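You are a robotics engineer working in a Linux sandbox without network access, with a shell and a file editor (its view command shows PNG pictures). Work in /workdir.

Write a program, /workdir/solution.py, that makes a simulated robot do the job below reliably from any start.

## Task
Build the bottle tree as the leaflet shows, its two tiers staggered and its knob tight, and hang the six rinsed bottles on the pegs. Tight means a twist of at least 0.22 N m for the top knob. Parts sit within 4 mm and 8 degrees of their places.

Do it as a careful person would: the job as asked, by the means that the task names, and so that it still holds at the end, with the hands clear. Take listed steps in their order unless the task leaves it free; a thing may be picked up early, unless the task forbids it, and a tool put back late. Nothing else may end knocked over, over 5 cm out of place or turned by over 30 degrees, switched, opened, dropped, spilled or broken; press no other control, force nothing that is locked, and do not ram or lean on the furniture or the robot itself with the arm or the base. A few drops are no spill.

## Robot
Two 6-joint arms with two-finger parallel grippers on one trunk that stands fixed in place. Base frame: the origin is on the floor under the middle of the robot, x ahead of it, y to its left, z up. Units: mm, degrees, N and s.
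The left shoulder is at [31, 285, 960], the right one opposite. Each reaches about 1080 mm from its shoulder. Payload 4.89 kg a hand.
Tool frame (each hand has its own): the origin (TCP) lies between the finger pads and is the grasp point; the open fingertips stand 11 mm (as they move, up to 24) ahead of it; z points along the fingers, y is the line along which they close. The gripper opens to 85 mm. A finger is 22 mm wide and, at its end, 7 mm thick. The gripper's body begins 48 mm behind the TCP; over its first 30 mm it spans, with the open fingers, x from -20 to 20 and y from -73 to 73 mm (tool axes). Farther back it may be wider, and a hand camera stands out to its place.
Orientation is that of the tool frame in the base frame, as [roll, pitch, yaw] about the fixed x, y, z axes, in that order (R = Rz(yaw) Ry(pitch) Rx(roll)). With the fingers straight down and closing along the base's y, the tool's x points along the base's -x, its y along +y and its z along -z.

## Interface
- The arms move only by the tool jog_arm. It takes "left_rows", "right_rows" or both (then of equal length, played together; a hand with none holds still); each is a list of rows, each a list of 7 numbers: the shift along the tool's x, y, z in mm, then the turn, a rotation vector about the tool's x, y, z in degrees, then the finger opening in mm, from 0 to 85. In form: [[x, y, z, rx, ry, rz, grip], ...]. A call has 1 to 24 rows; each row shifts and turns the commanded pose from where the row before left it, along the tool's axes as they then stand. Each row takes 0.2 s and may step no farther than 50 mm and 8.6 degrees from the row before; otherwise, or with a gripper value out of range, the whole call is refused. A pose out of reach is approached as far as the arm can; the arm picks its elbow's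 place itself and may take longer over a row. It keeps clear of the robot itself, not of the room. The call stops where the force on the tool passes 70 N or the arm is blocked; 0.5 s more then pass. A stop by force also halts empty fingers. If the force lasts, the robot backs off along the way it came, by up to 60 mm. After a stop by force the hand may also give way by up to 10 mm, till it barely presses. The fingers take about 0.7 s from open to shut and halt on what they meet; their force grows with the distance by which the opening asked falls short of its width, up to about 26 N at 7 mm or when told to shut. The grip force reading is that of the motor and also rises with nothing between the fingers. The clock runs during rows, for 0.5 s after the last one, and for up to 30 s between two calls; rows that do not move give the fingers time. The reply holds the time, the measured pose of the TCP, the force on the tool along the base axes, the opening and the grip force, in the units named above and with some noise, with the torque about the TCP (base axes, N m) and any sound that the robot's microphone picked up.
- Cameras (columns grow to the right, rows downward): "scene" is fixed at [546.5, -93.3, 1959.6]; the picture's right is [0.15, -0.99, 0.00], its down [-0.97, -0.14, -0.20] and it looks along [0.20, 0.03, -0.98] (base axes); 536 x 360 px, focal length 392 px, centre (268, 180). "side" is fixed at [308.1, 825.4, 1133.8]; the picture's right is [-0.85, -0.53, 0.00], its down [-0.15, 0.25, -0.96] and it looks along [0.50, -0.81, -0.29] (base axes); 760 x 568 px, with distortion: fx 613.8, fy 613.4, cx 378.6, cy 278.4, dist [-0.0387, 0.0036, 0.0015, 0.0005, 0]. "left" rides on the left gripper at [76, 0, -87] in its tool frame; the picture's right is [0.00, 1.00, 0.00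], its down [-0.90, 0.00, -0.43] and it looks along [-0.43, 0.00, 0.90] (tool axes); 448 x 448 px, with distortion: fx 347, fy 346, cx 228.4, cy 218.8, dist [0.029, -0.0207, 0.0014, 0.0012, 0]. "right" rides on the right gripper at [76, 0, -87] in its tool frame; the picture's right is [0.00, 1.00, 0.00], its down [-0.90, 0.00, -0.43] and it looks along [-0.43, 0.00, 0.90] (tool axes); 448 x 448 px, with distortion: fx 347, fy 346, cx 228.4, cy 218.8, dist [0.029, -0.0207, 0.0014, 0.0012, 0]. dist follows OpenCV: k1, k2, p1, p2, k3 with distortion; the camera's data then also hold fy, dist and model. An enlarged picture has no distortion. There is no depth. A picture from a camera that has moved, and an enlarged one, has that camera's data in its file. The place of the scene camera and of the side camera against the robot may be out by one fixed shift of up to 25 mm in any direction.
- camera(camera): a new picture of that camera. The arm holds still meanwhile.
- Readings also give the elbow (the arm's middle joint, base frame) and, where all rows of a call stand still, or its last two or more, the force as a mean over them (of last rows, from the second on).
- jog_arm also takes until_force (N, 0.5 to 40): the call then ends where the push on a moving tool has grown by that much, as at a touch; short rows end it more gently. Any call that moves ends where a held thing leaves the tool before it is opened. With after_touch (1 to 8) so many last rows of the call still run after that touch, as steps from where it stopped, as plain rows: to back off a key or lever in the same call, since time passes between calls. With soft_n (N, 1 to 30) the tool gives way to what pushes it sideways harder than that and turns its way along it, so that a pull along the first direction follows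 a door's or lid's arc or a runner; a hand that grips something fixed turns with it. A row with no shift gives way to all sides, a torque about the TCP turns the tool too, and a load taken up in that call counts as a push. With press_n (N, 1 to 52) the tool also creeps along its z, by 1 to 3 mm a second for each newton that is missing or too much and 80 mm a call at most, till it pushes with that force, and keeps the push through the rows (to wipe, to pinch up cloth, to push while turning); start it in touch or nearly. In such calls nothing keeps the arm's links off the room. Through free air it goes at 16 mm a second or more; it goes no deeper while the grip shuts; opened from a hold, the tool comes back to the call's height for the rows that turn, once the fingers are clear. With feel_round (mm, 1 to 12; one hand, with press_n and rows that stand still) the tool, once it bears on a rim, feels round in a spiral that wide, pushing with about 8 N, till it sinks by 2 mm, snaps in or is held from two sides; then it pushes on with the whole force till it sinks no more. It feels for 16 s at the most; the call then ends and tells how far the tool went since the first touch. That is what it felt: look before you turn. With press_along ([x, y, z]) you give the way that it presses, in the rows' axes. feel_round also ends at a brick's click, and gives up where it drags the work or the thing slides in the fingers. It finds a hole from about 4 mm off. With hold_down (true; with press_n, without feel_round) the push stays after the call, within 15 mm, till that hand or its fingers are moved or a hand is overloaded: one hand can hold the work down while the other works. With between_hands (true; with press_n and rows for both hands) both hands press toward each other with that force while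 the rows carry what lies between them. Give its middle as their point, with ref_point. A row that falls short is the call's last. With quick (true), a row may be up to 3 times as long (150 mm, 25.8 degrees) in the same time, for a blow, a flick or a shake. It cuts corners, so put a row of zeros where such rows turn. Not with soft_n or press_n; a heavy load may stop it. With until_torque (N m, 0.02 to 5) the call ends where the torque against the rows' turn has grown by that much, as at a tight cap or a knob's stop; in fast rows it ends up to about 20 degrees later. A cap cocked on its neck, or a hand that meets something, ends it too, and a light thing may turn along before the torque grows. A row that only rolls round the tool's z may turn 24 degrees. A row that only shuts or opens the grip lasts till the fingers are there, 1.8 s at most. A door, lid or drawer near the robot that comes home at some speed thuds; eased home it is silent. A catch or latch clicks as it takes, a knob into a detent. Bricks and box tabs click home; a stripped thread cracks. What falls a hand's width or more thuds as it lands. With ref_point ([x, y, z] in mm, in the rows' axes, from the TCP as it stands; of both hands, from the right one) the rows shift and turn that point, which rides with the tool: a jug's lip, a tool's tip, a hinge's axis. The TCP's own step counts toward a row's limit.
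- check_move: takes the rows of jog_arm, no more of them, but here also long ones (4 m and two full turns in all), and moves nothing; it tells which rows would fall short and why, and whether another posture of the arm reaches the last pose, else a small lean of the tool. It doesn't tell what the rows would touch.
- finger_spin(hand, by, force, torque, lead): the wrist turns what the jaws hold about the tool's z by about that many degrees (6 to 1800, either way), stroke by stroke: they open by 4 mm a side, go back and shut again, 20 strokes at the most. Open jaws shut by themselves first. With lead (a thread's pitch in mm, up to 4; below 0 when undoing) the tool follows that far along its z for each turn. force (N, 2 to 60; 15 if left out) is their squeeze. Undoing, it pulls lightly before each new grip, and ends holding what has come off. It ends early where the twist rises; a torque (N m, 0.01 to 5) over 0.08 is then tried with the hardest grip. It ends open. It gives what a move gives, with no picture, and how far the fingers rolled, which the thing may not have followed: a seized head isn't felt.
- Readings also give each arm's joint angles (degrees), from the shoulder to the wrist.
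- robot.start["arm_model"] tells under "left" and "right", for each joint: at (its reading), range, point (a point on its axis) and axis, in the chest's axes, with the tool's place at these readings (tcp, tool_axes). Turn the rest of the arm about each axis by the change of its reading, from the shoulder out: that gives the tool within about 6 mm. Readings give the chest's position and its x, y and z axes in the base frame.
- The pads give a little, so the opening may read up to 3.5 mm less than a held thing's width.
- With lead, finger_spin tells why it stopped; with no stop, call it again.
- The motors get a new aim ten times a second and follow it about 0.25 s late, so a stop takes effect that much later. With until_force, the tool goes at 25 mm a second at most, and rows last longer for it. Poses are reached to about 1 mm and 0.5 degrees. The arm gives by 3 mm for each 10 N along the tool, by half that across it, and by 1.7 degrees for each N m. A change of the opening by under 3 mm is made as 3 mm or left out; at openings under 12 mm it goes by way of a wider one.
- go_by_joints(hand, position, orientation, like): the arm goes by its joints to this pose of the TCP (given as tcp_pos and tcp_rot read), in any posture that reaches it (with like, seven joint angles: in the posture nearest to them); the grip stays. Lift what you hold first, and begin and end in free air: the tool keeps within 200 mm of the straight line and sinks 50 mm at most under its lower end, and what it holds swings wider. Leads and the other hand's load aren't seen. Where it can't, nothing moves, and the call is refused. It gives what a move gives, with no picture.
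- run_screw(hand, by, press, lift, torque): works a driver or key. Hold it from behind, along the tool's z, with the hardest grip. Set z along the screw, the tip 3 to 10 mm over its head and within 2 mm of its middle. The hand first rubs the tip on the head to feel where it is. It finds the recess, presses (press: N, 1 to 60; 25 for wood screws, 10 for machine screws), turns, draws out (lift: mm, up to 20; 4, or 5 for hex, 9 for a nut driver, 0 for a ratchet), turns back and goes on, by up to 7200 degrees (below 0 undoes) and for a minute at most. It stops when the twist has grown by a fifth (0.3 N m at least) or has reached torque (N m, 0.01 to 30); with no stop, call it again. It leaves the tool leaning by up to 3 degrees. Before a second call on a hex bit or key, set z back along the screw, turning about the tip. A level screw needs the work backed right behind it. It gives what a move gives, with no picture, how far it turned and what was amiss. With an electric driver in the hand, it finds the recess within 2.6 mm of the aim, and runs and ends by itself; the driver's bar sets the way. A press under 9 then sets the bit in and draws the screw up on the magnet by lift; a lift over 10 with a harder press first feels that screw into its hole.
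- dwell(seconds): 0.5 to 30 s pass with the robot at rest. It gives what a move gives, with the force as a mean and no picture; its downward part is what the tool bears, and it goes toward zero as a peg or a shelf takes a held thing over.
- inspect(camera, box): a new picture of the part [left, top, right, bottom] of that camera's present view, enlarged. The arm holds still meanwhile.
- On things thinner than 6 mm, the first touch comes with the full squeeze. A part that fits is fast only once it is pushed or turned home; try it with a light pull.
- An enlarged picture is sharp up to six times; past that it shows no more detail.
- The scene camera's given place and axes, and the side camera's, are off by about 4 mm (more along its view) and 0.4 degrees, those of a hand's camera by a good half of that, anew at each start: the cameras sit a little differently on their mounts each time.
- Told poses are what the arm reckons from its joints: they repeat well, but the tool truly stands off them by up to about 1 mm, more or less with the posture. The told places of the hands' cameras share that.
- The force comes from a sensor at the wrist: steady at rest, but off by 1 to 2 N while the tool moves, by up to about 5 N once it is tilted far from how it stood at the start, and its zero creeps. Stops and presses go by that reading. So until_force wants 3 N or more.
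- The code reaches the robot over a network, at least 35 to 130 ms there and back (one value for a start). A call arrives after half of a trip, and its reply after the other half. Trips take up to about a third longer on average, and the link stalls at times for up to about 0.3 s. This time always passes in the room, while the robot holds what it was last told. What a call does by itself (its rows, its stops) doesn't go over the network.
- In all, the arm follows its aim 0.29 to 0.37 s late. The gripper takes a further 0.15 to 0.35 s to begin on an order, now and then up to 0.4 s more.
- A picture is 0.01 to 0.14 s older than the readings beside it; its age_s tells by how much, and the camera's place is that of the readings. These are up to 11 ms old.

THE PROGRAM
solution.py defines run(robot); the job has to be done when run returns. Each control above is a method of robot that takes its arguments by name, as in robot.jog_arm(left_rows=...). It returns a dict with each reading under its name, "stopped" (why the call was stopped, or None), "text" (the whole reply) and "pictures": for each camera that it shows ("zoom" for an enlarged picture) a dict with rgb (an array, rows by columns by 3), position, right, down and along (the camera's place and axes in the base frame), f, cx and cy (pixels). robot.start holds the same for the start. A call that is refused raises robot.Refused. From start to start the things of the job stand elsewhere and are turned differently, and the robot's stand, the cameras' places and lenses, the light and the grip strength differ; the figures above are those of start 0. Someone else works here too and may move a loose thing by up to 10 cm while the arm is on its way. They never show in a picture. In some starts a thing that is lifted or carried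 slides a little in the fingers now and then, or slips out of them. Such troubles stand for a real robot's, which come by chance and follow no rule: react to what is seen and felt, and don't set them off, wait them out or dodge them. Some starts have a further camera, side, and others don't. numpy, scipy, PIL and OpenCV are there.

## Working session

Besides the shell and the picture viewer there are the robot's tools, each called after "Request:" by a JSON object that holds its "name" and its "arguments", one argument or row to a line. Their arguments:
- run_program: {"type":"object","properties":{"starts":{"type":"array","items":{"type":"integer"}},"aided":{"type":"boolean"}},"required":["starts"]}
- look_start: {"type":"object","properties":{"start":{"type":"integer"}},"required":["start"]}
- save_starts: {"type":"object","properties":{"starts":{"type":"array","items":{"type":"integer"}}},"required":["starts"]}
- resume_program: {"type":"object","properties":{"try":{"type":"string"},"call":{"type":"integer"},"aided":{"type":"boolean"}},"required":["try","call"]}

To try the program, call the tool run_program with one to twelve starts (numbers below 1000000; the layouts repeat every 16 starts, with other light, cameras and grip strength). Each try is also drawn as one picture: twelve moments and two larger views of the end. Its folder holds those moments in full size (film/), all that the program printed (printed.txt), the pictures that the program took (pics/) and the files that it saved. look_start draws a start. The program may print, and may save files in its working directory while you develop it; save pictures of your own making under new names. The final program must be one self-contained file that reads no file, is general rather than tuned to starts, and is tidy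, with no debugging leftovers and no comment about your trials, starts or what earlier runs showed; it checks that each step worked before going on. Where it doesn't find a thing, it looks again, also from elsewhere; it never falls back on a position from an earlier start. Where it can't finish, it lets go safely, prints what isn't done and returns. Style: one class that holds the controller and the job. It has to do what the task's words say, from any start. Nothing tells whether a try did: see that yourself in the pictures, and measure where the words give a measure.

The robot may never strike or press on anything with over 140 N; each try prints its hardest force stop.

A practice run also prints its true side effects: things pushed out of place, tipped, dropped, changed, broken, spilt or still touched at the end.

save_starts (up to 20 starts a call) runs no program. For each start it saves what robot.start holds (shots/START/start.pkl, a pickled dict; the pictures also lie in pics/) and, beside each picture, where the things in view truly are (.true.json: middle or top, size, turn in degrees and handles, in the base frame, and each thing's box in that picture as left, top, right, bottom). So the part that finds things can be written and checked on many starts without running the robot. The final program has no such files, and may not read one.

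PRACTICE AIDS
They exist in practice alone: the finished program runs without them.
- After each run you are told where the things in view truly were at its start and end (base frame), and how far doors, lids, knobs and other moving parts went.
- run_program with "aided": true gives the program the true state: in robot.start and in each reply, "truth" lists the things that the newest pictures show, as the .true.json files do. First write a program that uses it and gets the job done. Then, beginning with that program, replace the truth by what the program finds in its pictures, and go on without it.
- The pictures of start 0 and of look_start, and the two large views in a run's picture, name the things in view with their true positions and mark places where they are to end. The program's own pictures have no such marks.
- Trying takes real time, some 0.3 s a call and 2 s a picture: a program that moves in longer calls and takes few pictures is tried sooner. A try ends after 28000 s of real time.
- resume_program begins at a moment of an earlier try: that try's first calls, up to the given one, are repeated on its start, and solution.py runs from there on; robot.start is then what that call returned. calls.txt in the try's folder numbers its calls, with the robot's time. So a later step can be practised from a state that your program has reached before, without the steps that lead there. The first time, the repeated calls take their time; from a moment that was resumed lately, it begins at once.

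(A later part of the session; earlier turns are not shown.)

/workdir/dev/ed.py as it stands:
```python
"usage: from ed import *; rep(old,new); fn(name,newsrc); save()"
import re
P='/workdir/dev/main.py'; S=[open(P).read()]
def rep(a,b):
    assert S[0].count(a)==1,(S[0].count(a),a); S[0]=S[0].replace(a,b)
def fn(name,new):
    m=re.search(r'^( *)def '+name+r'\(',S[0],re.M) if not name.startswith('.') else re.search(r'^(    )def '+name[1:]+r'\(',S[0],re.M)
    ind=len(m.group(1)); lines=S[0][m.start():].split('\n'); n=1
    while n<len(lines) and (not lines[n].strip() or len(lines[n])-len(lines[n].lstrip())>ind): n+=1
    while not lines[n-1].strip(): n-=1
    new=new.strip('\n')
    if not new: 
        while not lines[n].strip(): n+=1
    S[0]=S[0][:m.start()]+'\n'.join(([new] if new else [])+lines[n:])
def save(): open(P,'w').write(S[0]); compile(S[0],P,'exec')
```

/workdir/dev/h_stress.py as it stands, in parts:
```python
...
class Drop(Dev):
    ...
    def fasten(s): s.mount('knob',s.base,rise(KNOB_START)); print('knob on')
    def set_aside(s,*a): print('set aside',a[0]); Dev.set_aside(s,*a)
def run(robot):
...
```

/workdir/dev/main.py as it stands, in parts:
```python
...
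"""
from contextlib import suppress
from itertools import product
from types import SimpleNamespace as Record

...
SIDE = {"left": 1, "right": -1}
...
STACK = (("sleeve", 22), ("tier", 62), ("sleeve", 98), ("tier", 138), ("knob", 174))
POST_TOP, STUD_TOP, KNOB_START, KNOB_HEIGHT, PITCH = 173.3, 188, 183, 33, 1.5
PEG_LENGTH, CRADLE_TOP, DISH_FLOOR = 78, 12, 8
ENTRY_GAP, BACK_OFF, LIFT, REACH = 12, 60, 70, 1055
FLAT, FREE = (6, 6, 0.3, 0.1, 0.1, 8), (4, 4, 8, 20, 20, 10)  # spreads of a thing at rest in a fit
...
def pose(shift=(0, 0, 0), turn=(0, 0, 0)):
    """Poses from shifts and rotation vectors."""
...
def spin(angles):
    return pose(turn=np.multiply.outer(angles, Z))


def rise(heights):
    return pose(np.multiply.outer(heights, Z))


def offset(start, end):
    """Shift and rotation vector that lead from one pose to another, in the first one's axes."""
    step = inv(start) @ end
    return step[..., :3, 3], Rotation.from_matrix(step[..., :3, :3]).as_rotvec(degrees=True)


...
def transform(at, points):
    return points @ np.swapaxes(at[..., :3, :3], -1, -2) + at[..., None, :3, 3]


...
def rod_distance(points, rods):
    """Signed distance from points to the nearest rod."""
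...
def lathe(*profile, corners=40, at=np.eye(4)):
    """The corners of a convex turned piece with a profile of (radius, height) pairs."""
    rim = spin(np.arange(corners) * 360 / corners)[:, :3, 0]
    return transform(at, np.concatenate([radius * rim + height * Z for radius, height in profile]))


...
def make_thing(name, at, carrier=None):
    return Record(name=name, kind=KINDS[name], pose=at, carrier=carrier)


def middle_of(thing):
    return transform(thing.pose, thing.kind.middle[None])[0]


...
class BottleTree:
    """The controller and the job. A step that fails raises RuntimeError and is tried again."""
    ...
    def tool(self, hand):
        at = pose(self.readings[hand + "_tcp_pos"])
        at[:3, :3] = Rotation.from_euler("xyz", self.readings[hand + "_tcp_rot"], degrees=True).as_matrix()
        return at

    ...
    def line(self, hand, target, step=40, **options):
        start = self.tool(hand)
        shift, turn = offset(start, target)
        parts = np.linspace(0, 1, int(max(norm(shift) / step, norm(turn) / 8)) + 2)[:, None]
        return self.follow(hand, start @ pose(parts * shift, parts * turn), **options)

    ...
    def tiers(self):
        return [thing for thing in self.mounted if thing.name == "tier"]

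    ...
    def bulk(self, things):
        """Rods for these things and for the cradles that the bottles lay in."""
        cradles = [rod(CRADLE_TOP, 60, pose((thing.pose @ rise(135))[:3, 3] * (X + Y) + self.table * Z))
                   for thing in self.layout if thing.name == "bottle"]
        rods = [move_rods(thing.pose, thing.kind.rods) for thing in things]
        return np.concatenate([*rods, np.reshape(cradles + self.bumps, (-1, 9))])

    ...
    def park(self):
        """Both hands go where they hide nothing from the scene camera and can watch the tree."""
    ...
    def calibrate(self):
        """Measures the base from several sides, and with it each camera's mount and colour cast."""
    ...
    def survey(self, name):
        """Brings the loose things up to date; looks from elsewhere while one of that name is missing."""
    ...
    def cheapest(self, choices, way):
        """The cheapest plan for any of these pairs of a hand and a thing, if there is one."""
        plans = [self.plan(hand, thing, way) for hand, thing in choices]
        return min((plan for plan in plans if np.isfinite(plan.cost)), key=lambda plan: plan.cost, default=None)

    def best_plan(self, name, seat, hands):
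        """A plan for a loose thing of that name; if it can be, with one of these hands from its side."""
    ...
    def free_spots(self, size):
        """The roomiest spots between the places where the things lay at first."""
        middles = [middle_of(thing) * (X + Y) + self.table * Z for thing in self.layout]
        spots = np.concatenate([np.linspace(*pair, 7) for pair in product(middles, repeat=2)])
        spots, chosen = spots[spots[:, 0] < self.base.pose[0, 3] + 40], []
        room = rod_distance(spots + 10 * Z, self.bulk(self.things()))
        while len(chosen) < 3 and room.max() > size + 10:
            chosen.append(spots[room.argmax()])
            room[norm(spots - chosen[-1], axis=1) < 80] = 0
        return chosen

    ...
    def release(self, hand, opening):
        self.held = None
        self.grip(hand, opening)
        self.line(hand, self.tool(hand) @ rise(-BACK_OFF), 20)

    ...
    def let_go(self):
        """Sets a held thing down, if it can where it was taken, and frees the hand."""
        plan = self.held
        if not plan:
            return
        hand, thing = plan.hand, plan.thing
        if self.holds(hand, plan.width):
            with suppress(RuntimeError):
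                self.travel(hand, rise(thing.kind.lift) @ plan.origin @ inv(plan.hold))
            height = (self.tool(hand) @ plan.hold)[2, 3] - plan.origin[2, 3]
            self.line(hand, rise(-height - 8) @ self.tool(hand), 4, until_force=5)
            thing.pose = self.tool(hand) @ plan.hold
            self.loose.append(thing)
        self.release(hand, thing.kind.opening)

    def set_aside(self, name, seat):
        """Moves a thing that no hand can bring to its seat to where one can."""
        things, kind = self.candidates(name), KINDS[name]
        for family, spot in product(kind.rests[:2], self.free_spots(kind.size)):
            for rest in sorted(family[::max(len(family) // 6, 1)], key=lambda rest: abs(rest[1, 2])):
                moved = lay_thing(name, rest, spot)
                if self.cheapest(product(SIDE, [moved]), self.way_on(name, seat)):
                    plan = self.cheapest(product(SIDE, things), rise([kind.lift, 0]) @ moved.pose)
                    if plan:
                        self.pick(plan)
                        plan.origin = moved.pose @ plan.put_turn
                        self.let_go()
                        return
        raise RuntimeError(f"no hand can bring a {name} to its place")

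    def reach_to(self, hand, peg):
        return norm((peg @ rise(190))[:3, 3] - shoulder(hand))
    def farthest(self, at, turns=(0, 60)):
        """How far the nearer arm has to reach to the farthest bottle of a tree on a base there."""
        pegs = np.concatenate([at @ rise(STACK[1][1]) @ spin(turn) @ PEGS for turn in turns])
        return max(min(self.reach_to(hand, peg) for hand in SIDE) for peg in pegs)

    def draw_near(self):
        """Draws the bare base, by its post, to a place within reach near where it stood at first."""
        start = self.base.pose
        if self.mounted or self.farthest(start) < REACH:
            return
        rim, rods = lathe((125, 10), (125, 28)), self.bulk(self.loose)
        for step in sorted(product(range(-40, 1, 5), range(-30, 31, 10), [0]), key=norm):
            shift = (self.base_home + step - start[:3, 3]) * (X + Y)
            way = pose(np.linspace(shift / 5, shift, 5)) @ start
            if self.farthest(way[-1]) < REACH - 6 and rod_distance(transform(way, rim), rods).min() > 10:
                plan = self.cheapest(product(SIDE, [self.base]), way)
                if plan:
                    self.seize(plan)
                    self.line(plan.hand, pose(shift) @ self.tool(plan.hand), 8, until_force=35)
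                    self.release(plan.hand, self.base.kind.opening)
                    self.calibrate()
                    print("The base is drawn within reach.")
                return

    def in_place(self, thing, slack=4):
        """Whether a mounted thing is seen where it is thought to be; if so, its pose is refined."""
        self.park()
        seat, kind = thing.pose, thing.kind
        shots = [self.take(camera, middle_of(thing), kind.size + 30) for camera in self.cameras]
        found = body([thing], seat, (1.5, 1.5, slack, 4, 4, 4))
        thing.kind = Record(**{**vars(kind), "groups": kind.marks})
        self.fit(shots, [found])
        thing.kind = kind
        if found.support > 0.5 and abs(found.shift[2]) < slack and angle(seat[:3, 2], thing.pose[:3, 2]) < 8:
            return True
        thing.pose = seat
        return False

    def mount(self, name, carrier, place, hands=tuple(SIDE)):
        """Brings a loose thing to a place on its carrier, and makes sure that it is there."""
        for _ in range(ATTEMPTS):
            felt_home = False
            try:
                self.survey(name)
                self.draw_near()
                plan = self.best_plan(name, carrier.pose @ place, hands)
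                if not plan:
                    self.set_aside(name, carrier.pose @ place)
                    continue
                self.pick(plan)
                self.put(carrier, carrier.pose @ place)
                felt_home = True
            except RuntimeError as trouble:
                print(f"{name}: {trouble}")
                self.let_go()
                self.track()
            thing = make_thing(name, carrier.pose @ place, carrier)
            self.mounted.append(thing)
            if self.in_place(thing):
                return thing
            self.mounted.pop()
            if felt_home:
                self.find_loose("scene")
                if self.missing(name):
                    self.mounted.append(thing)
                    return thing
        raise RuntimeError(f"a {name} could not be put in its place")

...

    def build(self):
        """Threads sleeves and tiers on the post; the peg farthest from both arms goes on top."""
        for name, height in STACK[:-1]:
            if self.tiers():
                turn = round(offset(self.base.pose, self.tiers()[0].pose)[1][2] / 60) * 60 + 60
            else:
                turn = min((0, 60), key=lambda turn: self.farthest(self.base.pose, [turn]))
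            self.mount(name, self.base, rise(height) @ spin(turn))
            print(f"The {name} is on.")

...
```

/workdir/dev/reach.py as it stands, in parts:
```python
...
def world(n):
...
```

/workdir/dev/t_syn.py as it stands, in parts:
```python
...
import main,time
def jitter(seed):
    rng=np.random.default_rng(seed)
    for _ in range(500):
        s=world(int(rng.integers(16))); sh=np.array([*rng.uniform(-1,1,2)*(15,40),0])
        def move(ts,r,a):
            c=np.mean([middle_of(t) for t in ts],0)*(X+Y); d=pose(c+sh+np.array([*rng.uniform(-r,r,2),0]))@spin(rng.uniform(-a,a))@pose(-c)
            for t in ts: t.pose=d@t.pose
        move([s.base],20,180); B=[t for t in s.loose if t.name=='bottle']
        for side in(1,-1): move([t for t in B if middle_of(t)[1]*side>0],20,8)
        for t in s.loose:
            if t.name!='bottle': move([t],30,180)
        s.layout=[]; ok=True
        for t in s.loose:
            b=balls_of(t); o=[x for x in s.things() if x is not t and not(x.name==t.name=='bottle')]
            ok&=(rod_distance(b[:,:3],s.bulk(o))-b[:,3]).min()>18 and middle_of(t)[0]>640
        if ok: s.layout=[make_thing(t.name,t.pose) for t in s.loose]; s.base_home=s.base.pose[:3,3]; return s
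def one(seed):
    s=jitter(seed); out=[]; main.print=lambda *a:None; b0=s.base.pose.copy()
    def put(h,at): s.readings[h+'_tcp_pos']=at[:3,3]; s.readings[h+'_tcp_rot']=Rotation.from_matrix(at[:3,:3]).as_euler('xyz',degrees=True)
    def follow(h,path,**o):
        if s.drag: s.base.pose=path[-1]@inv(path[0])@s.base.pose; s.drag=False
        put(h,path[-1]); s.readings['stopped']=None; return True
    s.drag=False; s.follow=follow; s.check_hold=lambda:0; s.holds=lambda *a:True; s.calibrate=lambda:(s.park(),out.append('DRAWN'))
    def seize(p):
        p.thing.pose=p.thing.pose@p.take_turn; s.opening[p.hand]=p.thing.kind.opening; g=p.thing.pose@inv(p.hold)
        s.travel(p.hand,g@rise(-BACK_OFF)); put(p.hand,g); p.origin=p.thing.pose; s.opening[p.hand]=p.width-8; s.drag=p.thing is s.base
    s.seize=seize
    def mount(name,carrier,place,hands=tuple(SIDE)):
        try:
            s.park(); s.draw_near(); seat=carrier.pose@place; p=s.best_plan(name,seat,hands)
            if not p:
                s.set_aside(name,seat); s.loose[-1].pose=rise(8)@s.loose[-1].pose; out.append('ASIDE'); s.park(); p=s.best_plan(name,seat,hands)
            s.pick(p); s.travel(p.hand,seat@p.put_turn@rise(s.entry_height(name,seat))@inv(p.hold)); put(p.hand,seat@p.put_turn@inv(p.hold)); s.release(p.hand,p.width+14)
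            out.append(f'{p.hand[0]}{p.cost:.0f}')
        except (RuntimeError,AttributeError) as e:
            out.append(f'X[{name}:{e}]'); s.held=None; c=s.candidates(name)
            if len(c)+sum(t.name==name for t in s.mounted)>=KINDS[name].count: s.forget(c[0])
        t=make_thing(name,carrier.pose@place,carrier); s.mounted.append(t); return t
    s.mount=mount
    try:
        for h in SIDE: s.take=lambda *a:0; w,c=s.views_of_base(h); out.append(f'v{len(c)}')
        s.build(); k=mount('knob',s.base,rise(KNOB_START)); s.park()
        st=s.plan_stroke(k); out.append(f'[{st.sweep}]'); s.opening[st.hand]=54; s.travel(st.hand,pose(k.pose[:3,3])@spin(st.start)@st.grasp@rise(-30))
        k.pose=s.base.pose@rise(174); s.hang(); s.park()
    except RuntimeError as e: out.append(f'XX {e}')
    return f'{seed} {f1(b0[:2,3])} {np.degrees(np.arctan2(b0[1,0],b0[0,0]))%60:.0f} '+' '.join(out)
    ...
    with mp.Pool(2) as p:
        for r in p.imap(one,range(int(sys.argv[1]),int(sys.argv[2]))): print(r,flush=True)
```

```bash
cd /workdir/dev && export OMP_NUM_THREADS=1; export PYTHONPATH=.:$PYTHONPATH; cat > /tmp/e.py <<'E'
from ed import *
rep("from contextlib import suppress\n","from contextlib import suppress\nfrom copy import copy\n")
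rep("12, 60, 70, 1055","12, 60, 70, 1050")
fn('.draw_near','''
    def draw_near(self):
        """Draws the bare base, by its post, to a place within reach near where it stood at first."""
        start, reach = self.base.pose, self.farthest(self.base.pose)
        if reach < REACH:
            return
        rim, rods, options = lathe((125, 10), (125, 28)), self.bulk(self.loose), []
        for step in product(range(-70, 1, 5), range(-40, 41, 10), [0]):
            shift = (self.base_home + step - start[:3, 3]) * (X + Y)
            way = pose(np.linspace(shift / 5, shift, 5)) @ start
            left = max(self.farthest(way[-1]), REACH - 5)
            if left < reach - 4 and rod_distance(transform(way, rim), rods).min() > 8:
                options.append((left + norm(step) / 4 + 20 * (norm(step) > 45), shift, way))
        for _, shift, way in sorted(options, key=lambda option: option[0])[:5]:
            plan = self.cheapest(product(SIDE, [self.base]), way)
            if plan:
                self.seize(plan)
                self.line(plan.hand, pose(shift) @ self.tool(plan.hand), 8, until_force=35)
                self.release(plan.hand, self.base.kind.opening)
                self.calibrate()
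                print("The base is drawn within reach.")
                return

    def tier_turn(self):
        """The next tier's turn on the post: staggered, with the peg farthest from both arms on top."""
        if self.tiers():
            return round(offset(self.base.pose, self.tiers()[0].pose)[1][2] / 60) * 60 + 60
        return min((0, 60), key=lambda turn: self.farthest(self.base.pose, [turn]))

    def bring_out_knob(self):
        """Sets the knob aside if the tree, once built, would stand in the way to it."""
        self.survey("knob")
        later, seat = copy(self), self.base.pose @ rise(KNOB_START)
        later.mounted, later.loose = [], [thing for thing in self.loose if thing.name in ("knob", "bottle")]
        for name, height in STACK[:-1]:
            later.mounted.append(make_thing(name, self.base.pose @ rise(height) @ spin(later.tier_turn())))
        plan = later.best_plan("knob", seat, SIDE)
        if not plan or plan.cost > 50:
            self.set_aside("knob", seat)
            self.park()
''')
rep('''                self.draw_near()
''','''                if not self.mounted:
                    self.draw_near()
                    self.bring_out_knob()
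''')
fn('.build','''
    def build(self):
        """Threads sleeves and tiers on the post."""
        for name, height in STACK[:-1]:
            self.mount(name, self.base, rise(height) @ spin(self.tier_turn()))
            print(f"The {name} is on.")
''')
save()
s=open('t_syn.py').read()
s=s.replace("s.park(); s.draw_near(); seat","s.park()\n            if not s.mounted: s.draw_near(); s.bring_out_knob()\n            seat")
s=s.replace("    s.seize=seize\n","    s.seize=seize; s.survey=lambda n:0\n    def aside(n,seat): BottleTree.set_aside(s,n,seat); s.loose[-1].pose=rise(8)@s.loose[-1].pose; out.append('ASIDE'+f1(middle_of(s.loose[-1])))\n    s.set_aside=aside\n")
s=s.replace("s.set_aside(name,seat); s.loose[-1].pose=rise(8)@s.loose[-1].pose; out.append('ASIDE'); s.park()","s.set_aside(name,seat); s.park()")
s=s.replace("s.calibrate=lambda:(s.park(),out.append('DRAWN'))","s.calibrate=lambda:(s.park(),out.append('DRAWN'+f1(s.base.pose[:2,3]-b0[:2,3])))")
s=s.replace("s=world(int(rng.integers(16)));","s=world(int(rng.integers(16)) if seed<1000 else 13);")
s=s.replace("def jitter(seed):\n","def jitter(seed):\n    if seed<0: return world(-seed-1)\n")
s=s.replace("range(int(sys.argv[1]),int(sys.argv[2]))","eval(sys.argv[1])")
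open('t_syn.py','w').write(s)
E
python3 /tmp/e.py; timeout 570 python3 t_syn.py '[15,82,122,126,142,262,-14,-7,-9,-12,*range(1000,1022)]'
```

```text
15 (915.6 -88.8) 43 v3 v3 DRAWN(-10.0 0.0) r31 r6 r31 l4 r15 [130] r47 l13 r14 l21 r12 l16
82 (930.8 -85.2) 19 v3 v3 DRAWN(-40.0 -20.0) r31 r5 r33 l5 r17 [160] r18 l13 l14 r120 r12 l15
122 (841.5 22.0) 43 v4 v3 ASIDE(806.9 -168.0 765.0) l31 l6 r31 r5 r17 [190] l14 r14 l14 r19 l12 r15
126 (913.4 -34.8) 12 v3 v3 DRAWN(-40.0 -20.0) l31 r4 r31 l5 l15 [155] r16 l14 l13 l37 r13 r12
142 (901.7 -20.6) 9 v3 v3 DRAWN(-30.0 30.0) l31 r4 l32 l5 r15 [130] r18 l14 r19 l31 r13 l14
262 (915.5 -12.8) 57 v3 v3 DRAWN(-40.0 -20.0) r31 r6 r30 l9 r15 [140] l16 r15 l14 r43 l14 r14
-14 (820.0 45.0) 35 v4 v3 l31 l6 l30 r5 l25 [190] l15 r13 l14 r14 l12 r15
-7 (886.0 -44.0) 8 v3 v3 DRAWN(-25.0 -10.0) r31 r5 r30 l5 l14 [190] r14 l14 l16 r70 r13 l14
-9 (878.0 -39.0) 7 v3 v3 DRAWN(-15.0 -10.0) r31 r5 r31 l9 l14 [160] r14 l14 l16 r62 r13 l14
-12 (901.0 -59.0) 41 v3 v3 r31 l5 l30 r6 r14 [135] l21 r14 l15 r26 l13 r14
1000 (822.5 63.7) 32 v4 v3 l31 l5 l30 r6 l20 [190] l15 r13 l14 r15 l12 r15
1001 (804.3 19.4) 38 v4 v4 l31 l4 l31 r5 l38 [190] l14 r13 l14 r16 l12 r15
1002 (845.8 66.9) 25 v4 v3 r31 r6 l30 l7 l36 [190] l18 r13 l13 r14 l11 r15
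1003 (835.6 10.5) 14 v4 v3 l31 r5 r30 l5 l39 [190] r15 l13 r19 l22 r13 l14
1004 (812.2 -2.8) 23 v4 v4 ASIDE(683.3 139.6 765.0) l31 r4 r31 l5 l14 [190] r14 l13 r14 l16 r12 l14
1005 (827.7 46.3) 18 v4 v3 l31 r4 r30 l6 l19 [190] r17 l13 r15 l17 r13 l14
1006 (828.3 41.3) 16 v4 v3 l32 r6 r30 l6 l19 [190] r16 l13 r14 l18 r13 l14
1007 (846.3 60.6) 42 v4 v3 l31 l6 l30 r6 l40 [190] l14 r13 l14 r20 l12 r15
1008 (828.3 44.6) 16 v4 v3 r31 r6 r30 l6 l26 [190] r16 l13 r15 l19 r13 l14
1009 (832.0 30.3) 58 v4 v3 ASIDE(689.1 161.5 765.0) l31 l5 r31 r6 r14 [190] l13 r14 r14 l49 l14 r14
1010 (845.9 90.3) 38 v4 v3 l31 l6 l30 r5 l24 [190] l15 r13 r13 l34 l12 r16
1011 (834.5 57.4) 15 v4 v3 l31 r4 r30 l6 l38 [190] r19 l13 r19 l20 r13 l14
1012 (846.1 63.3) 36 v4 v3 ASIDE(681.7 167.4 765.0) l31 l6 l30 r5 r14 [190] l15 r13 l14 r17 l12 r16
1013 (835.2 23.9) 40 v4 v3 X[sleeve:no hand can bring a knob to its place] l4 l30 r6 l83 [190] l14 r13 l14 r17 l12 r14
1014 (839.7 28.5) 35 v4 v3 ASIDE(681.9 138.6 765.0) r31 l6 r32 r6 r14 [190] l15 r13 l14 r16 l12 r15
1015 (820.8 59.8) 36 v4 v3 ASIDE(676.5 194.4 765.0) l31 l4 l30 r6 r14 [190] l15 r13 l14 r16 l12 r15
1016 (833.0 24.8) 11 v4 v3 l31 l6 r30 r8 l24 [190] r15 l13 r15 l25 r14 l14
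1017 (840.4 13.8) 18 v3 v3 ASIDE(692.8 145.0 765.0) l31 l5 r31 r8 l14 [190] r16 l13 r19 l20 r13 l15
1018 (828.8 50.1) 20 v4 v3 r31 l5 r31 r7 l26 [190] r18 l13 r19 l16 r13 l14
1019 (853.8 13.9) 36 v3 v3 r31 l5 l30 r6 l45 [150] l19 r13 l15 r17 l12 r15
1020 (842.6 74.1) 22 v4 v3 ASIDE(688.7 197.5 765.0) l31 l4 l31 r4 l14 [190] l21 r13 l13 r13 l12 r14
1021 (829.2 6.8) 9 v4 v3 r31 r5 r30 l6 l24 [190] r14 l13 r14 l29 r13 l14
```

```bash
cd /workdir/dev && export OMP_NUM_THREADS=1; export PYTHONPATH=.:$PYTHONPATH; cat > /tmp/e.py <<'E'
from ed import *
rep('''        """Moves a thing that no hand can bring to its seat to where one can."""''','''        """Moves a thing that no hand can bring to its seat to where one can. False if there is no way."""''')
rep('''                        self.let_go()
                        return
        raise RuntimeError(f"no hand can bring a {name} to its place")
''','''                        self.let_go()
                        self.park()
                        return True
        return False
''')
rep('''            self.set_aside("knob", seat)
            self.park()
''','''            self.set_aside("knob", seat)
''')
rep('''                if not plan:
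                    self.set_aside(name, carrier.pose @ place)
                    continue
''','''                if not plan:
                    if self.set_aside(name, carrier.pose @ place):
                        continue
                    raise RuntimeError(f"no hand can bring a {name} to its place")
''')
rep("len(chosen) < 3","len(chosen) < 6")
save()
s=open('t_syn.py').read()
s=s.replace("    def aside(n,seat): BottleTree.set_aside(s,n,seat); s.loose[-1].pose=rise(8)@s.loose[-1].pose; out.append('ASIDE'+f1(middle_of(s.loose[-1])))\n",
"    def aside(n,seat):\n        if BottleTree.set_aside(s,n,seat): s.loose[-1].pose=rise(8)@s.loose[-1].pose; out.append('ASIDE'+f1(middle_of(s.loose[-1]))); return True\n        out.append('NOASIDE')\n")
open('t_syn.py','w').write(s)
s=open('h_stress.py').read()
s=s.replace("print('set aside',a[0]); Dev.set_aside(s,*a)","print('set aside',a[0]); return Dev.set_aside(s,*a)")
open('h_stress.py','w').write(s)
E
python3 /tmp/e.py; timeout 560 python3 t_syn.py '[1013,*range(1022,1040),*range(-16,0)]' | cut -c1-150 | grep -n "ASIDE\|X\|Err\|^-"
```

```text
1:1013 (835.2 23.9) 40 v4 v3 NOASIDE l32 l4 l30 r6 l83 [190] l14 r13 l14 r17 l12 r14
5:1025 (841.3 30.8) 26 v4 v3 ASIDE(694.4 151.0 765.0) l31 l6 l30 r7 r14 [190] l17 r13 l14 r14 l12 r14
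7:1027 (832.3 90.6) 19 v4 v3 l31 r5 l31 l7 X[knob:no free way for the left hand] [190] l19 r13 l13 r13 l11 r14
8:1028 (850.3 72.3) 25 v4 v3 l31 l4 l30 r4 X[knob:no free way for the left hand] [190] l19 r13 l13 r14 l12 r15
9:1029 (830.1 57.2) 46 v4 v3 ASIDE(791.5 -120.4 765.0) l31 r5 l30 l7 r17 [190] l14 r13 r13 l40 l13 r15
15:1035 (847.5 28.7) 12 v4 v3 ASIDE(709.3 148.6 765.0) l31 r6 r31 l7 l14 [190] r17 l13 r19 l26 r13 l14
18:1038 (847.4 37.8) 47 v4 v3 ASIDE(687.3 172.9 765.0) r31 l5 l30 r5 r14 [190] l14 r14 l18 r23 l13 r15
20:-16 (879.0 -50.0) 28 v3 v3 r31 r6 r32 l7 r19 [135] r25 l13 r14 l19 r12 l16
21:-15 (862.0 2.0) 33 v3 v3 r31 l5 l33 r7 l15 [135] l24 r13 l14 r17 l12 r15
22:-14 (820.0 45.0) 35 v4 v3 l31 l6 l30 r5 l25 [190] l15 r13 l14 r14 l12 r15
23:-13 (881.0 55.0) 21 v3 v3 l31 r4 r30 l5 l15 [135] r23 l13 r15 l20 r12 l15
24:-12 (901.0 -59.0) 41 v3 v3 r31 l5 l30 r6 r14 [135] l21 r14 l15 r26 l13 r14
25:-11 (866.0 -6.0) 28 v3 v3 r31 r5 l43 l17 r15 [135] r24 l13 r15 l17 r12 l16
26:-10 (849.0 -66.0) 1 v3 v4 r31 l6 l31 r7 l15 [190] r13 l15 l14 r49 r14 l14
27:-9 (878.0 -39.0) 7 v3 v3 DRAWN(-15.0 -10.0) r31 r5 r31 l9 l14 [160] r14 l14 l16 r62 r13 l14
28:-8 (873.0 -34.0) 25 v3 v3 l31 r5 r30 l5 l15 [145] r24 l13 r15 l18 r12 l15
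29:-7 (886.0 -44.0) 8 v3 v3 DRAWN(-25.0 -10.0) r31 r5 r30 l5 l14 [190] r14 l14 l16 r70 r13 l14
30:-6 (865.0 1.0) 27 v3 v3 r31 r4 r30 l5 l15 [135] r24 l13 r15 l17 r12 l16
31:-5 (881.0 15.0) 35 v3 v3 l31 r6 l30 l8 r15 [120] l24 r13 l15 r18 l12 r15
32:-4 (874.0 -5.0) 35 v3 v3 l31 l4 l30 r5 r15 [135] l24 r13 l15 r18 l12 r15
33:-3 (866.0 -71.0) 27 v3 v4 r31 r6 r30 l4 l15 [190] r17 l13 r14 l19 r12 l16
34:-2 (880.0 -64.0) 37 v3 v3 l32 r5 l33 l11 r15 [145] r28 l13 r14 l16 r12 l15
35:-1 (888.0 -59.0) 34 v3 v3 l32 r6 l33 l5 r15 [140] r29 l13 r14 l18 r12 l15
```

```bash
cd /workdir; ls; ls dev; wc dev/main.py solution.py; diff dev/main.py dev/main_v9.py | head -150
```

```text
dev
lay.py
pics
runs
shots
solution.py
start0
b1.py
b2.py
batch.py
cov.py
e1.py
e2.py
e3.py
e3h.py
e4.py
e5.py
e6.py
e7.py
ed.py
explore_lib.py
f1.py
f2.py
f3.py
f4.py
f5.py
g1.py
h_cal.py
h_drop.py
h_full.py
h_soft.py
h_stress.py
h_tip.py
hook.py
k0.py
kin.py
main.py
main_v1.py
main_v2.py
main_v3.py
main_v4.py
main_v5.py
main_v6.py
main_v7.py
main_v8.py
main_v9.py
mk.sh
mont.py
par_base.pkl
par_tier.pkl
par_tier2.pkl
plan0.py
plot.py
reach.py
reach2.py
replay.py
rf.py
shapefit.py
st.py
stats.py
t0.py
t2.py
t_find.py
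t_id.py
t_knob.py
t_pic.py
t_plan.py
t_route.py
t_syn.py
t_track.py
t_track2.py
t_var.py
wb.py
  1402   8342  70864 dev/main.py
  1381   8222  69798 solution.py
  2783  16564 140662 total
8d7
< from copy import copy
30c29
< ENTRY_GAP, BACK_OFF, LIFT, REACH = 12, 60, 70, 1050
---
> ENTRY_GAP, BACK_OFF, LIFT, REACH = 12, 60, 70, 1055
1009c1008
<         while len(chosen) < 6 and room.max() > size + 10:
---
>         while len(chosen) < 3 and room.max() > size + 10:
1148c1147
<         """Moves a thing that no hand can bring to its seat to where one can. False if there is no way."""
---
>         """Moves a thing that no hand can bring to its seat to where one can."""
1159,1161c1158,1159
<                         self.park()
<                         return True
<         return False
---
>                         return
>         raise RuntimeError(f"no hand can bring a {name} to its place")
1173,1174c1171,1172
<         start, reach = self.base.pose, self.farthest(self.base.pose)
<         if reach < REACH:
---
>         start = self.base.pose
>         if self.mounted or self.farthest(start) < REACH:
1176,1177c1174,1175
<         rim, rods, options = lathe((125, 10), (125, 28)), self.bulk(self.loose), []
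<         for step in product(range(-70, 1, 5), range(-40, 41, 10), [0]):
---
>         rim, rods = lathe((125, 10), (125, 28)), self.bulk(self.loose)
>         for step in sorted(product(range(-40, 1, 5), range(-30, 31, 10), [0]), key=norm):
1180,1190c1178,1185
<             left = max(self.farthest(way[-1]), REACH - 5)
<             if left < reach - 4 and rod_distance(transform(way, rim), rods).min() > 8:
<                 options.append((left + norm(step) / 4 + 20 * (norm(step) > 45), shift, way))
<         for _, shift, way in sorted(options, key=lambda option: option[0])[:5]:
<             plan = self.cheapest(product(SIDE, [self.base]), way)
<             if plan:
<                 self.seize(plan)
<                 self.line(plan.hand, pose(shift) @ self.tool(plan.hand), 8, until_force=35)
<                 self.release(plan.hand, self.base.kind.opening)
<                 self.calibrate()
<                 print("The base is drawn within reach.")
---
>             if self.farthest(way[-1]) < REACH - 6 and rod_distance(transform(way, rim), rods).min() > 10:
>                 plan = self.cheapest(product(SIDE, [self.base]), way)
>                 if plan:
>                     self.seize(plan)
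>                     self.line(plan.hand, pose(shift) @ self.tool(plan.hand), 8, until_force=35)
>                     self.release(plan.hand, self.base.kind.opening)
>                     self.calibrate()
>                     print("The base is drawn within reach.")
1193,1209d1187
<     def tier_turn(self):
<         """The next tier's turn on the post: staggered, with the peg farthest from both arms on top."""
<         if self.tiers():
<             return round(offset(self.base.pose, self.tiers()[0].pose)[1][2] / 60) * 60 + 60
<         return min((0, 60), key=lambda turn: self.farthest(self.base.pose, [turn]))
< 
<     def bring_out_knob(self):
<         """Sets the knob aside if the tree, once built, would stand in the way to it."""
<         self.survey("knob")
<         later, seat = copy(self), self.base.pose @ rise(KNOB_START)
<         later.mounted, later.loose = [], [thing for thing in self.loose if thing.name in ("knob", "bottle")]
<         for name, height in STACK[:-1]:
<             later.mounted.append(make_thing(name, self.base.pose @ rise(height) @ spin(later.tier_turn())))
<         plan = later.best_plan("knob", seat, SIDE)
<         if not plan or plan.cost > 50:
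<             self.set_aside("knob", seat)
< 
1230,1232c1208
<                 if not self.mounted:
<                     self.draw_near()
<                     self.bring_out_knob()
---
>                 self.draw_near()
1235,1237c1211,1212
<                     if self.set_aside(name, carrier.pose @ place):
<                         continue
<                     raise RuntimeError(f"no hand can bring a {name} to its place")
---
>                     self.set_aside(name, carrier.pose @ place)
>                     continue
1348c1323
<         """Threads sleeves and tiers on the post."""
---
>         """Threads sleeves and tiers on the post; the peg farthest from both arms goes on top."""
1350c1325,1329
<             self.mount(name, self.base, rise(height) @ spin(self.tier_turn()))
---
>             if self.tiers():
>                 turn = round(offset(self.base.pose, self.tiers()[0].pose)[1][2] / 60) * 60 + 60
>             else:
>                 turn = min((0, 60), key=lambda turn: self.farthest(self.base.pose, [turn]))
>             self.mount(name, self.base, rise(height) @ spin(turn))
```

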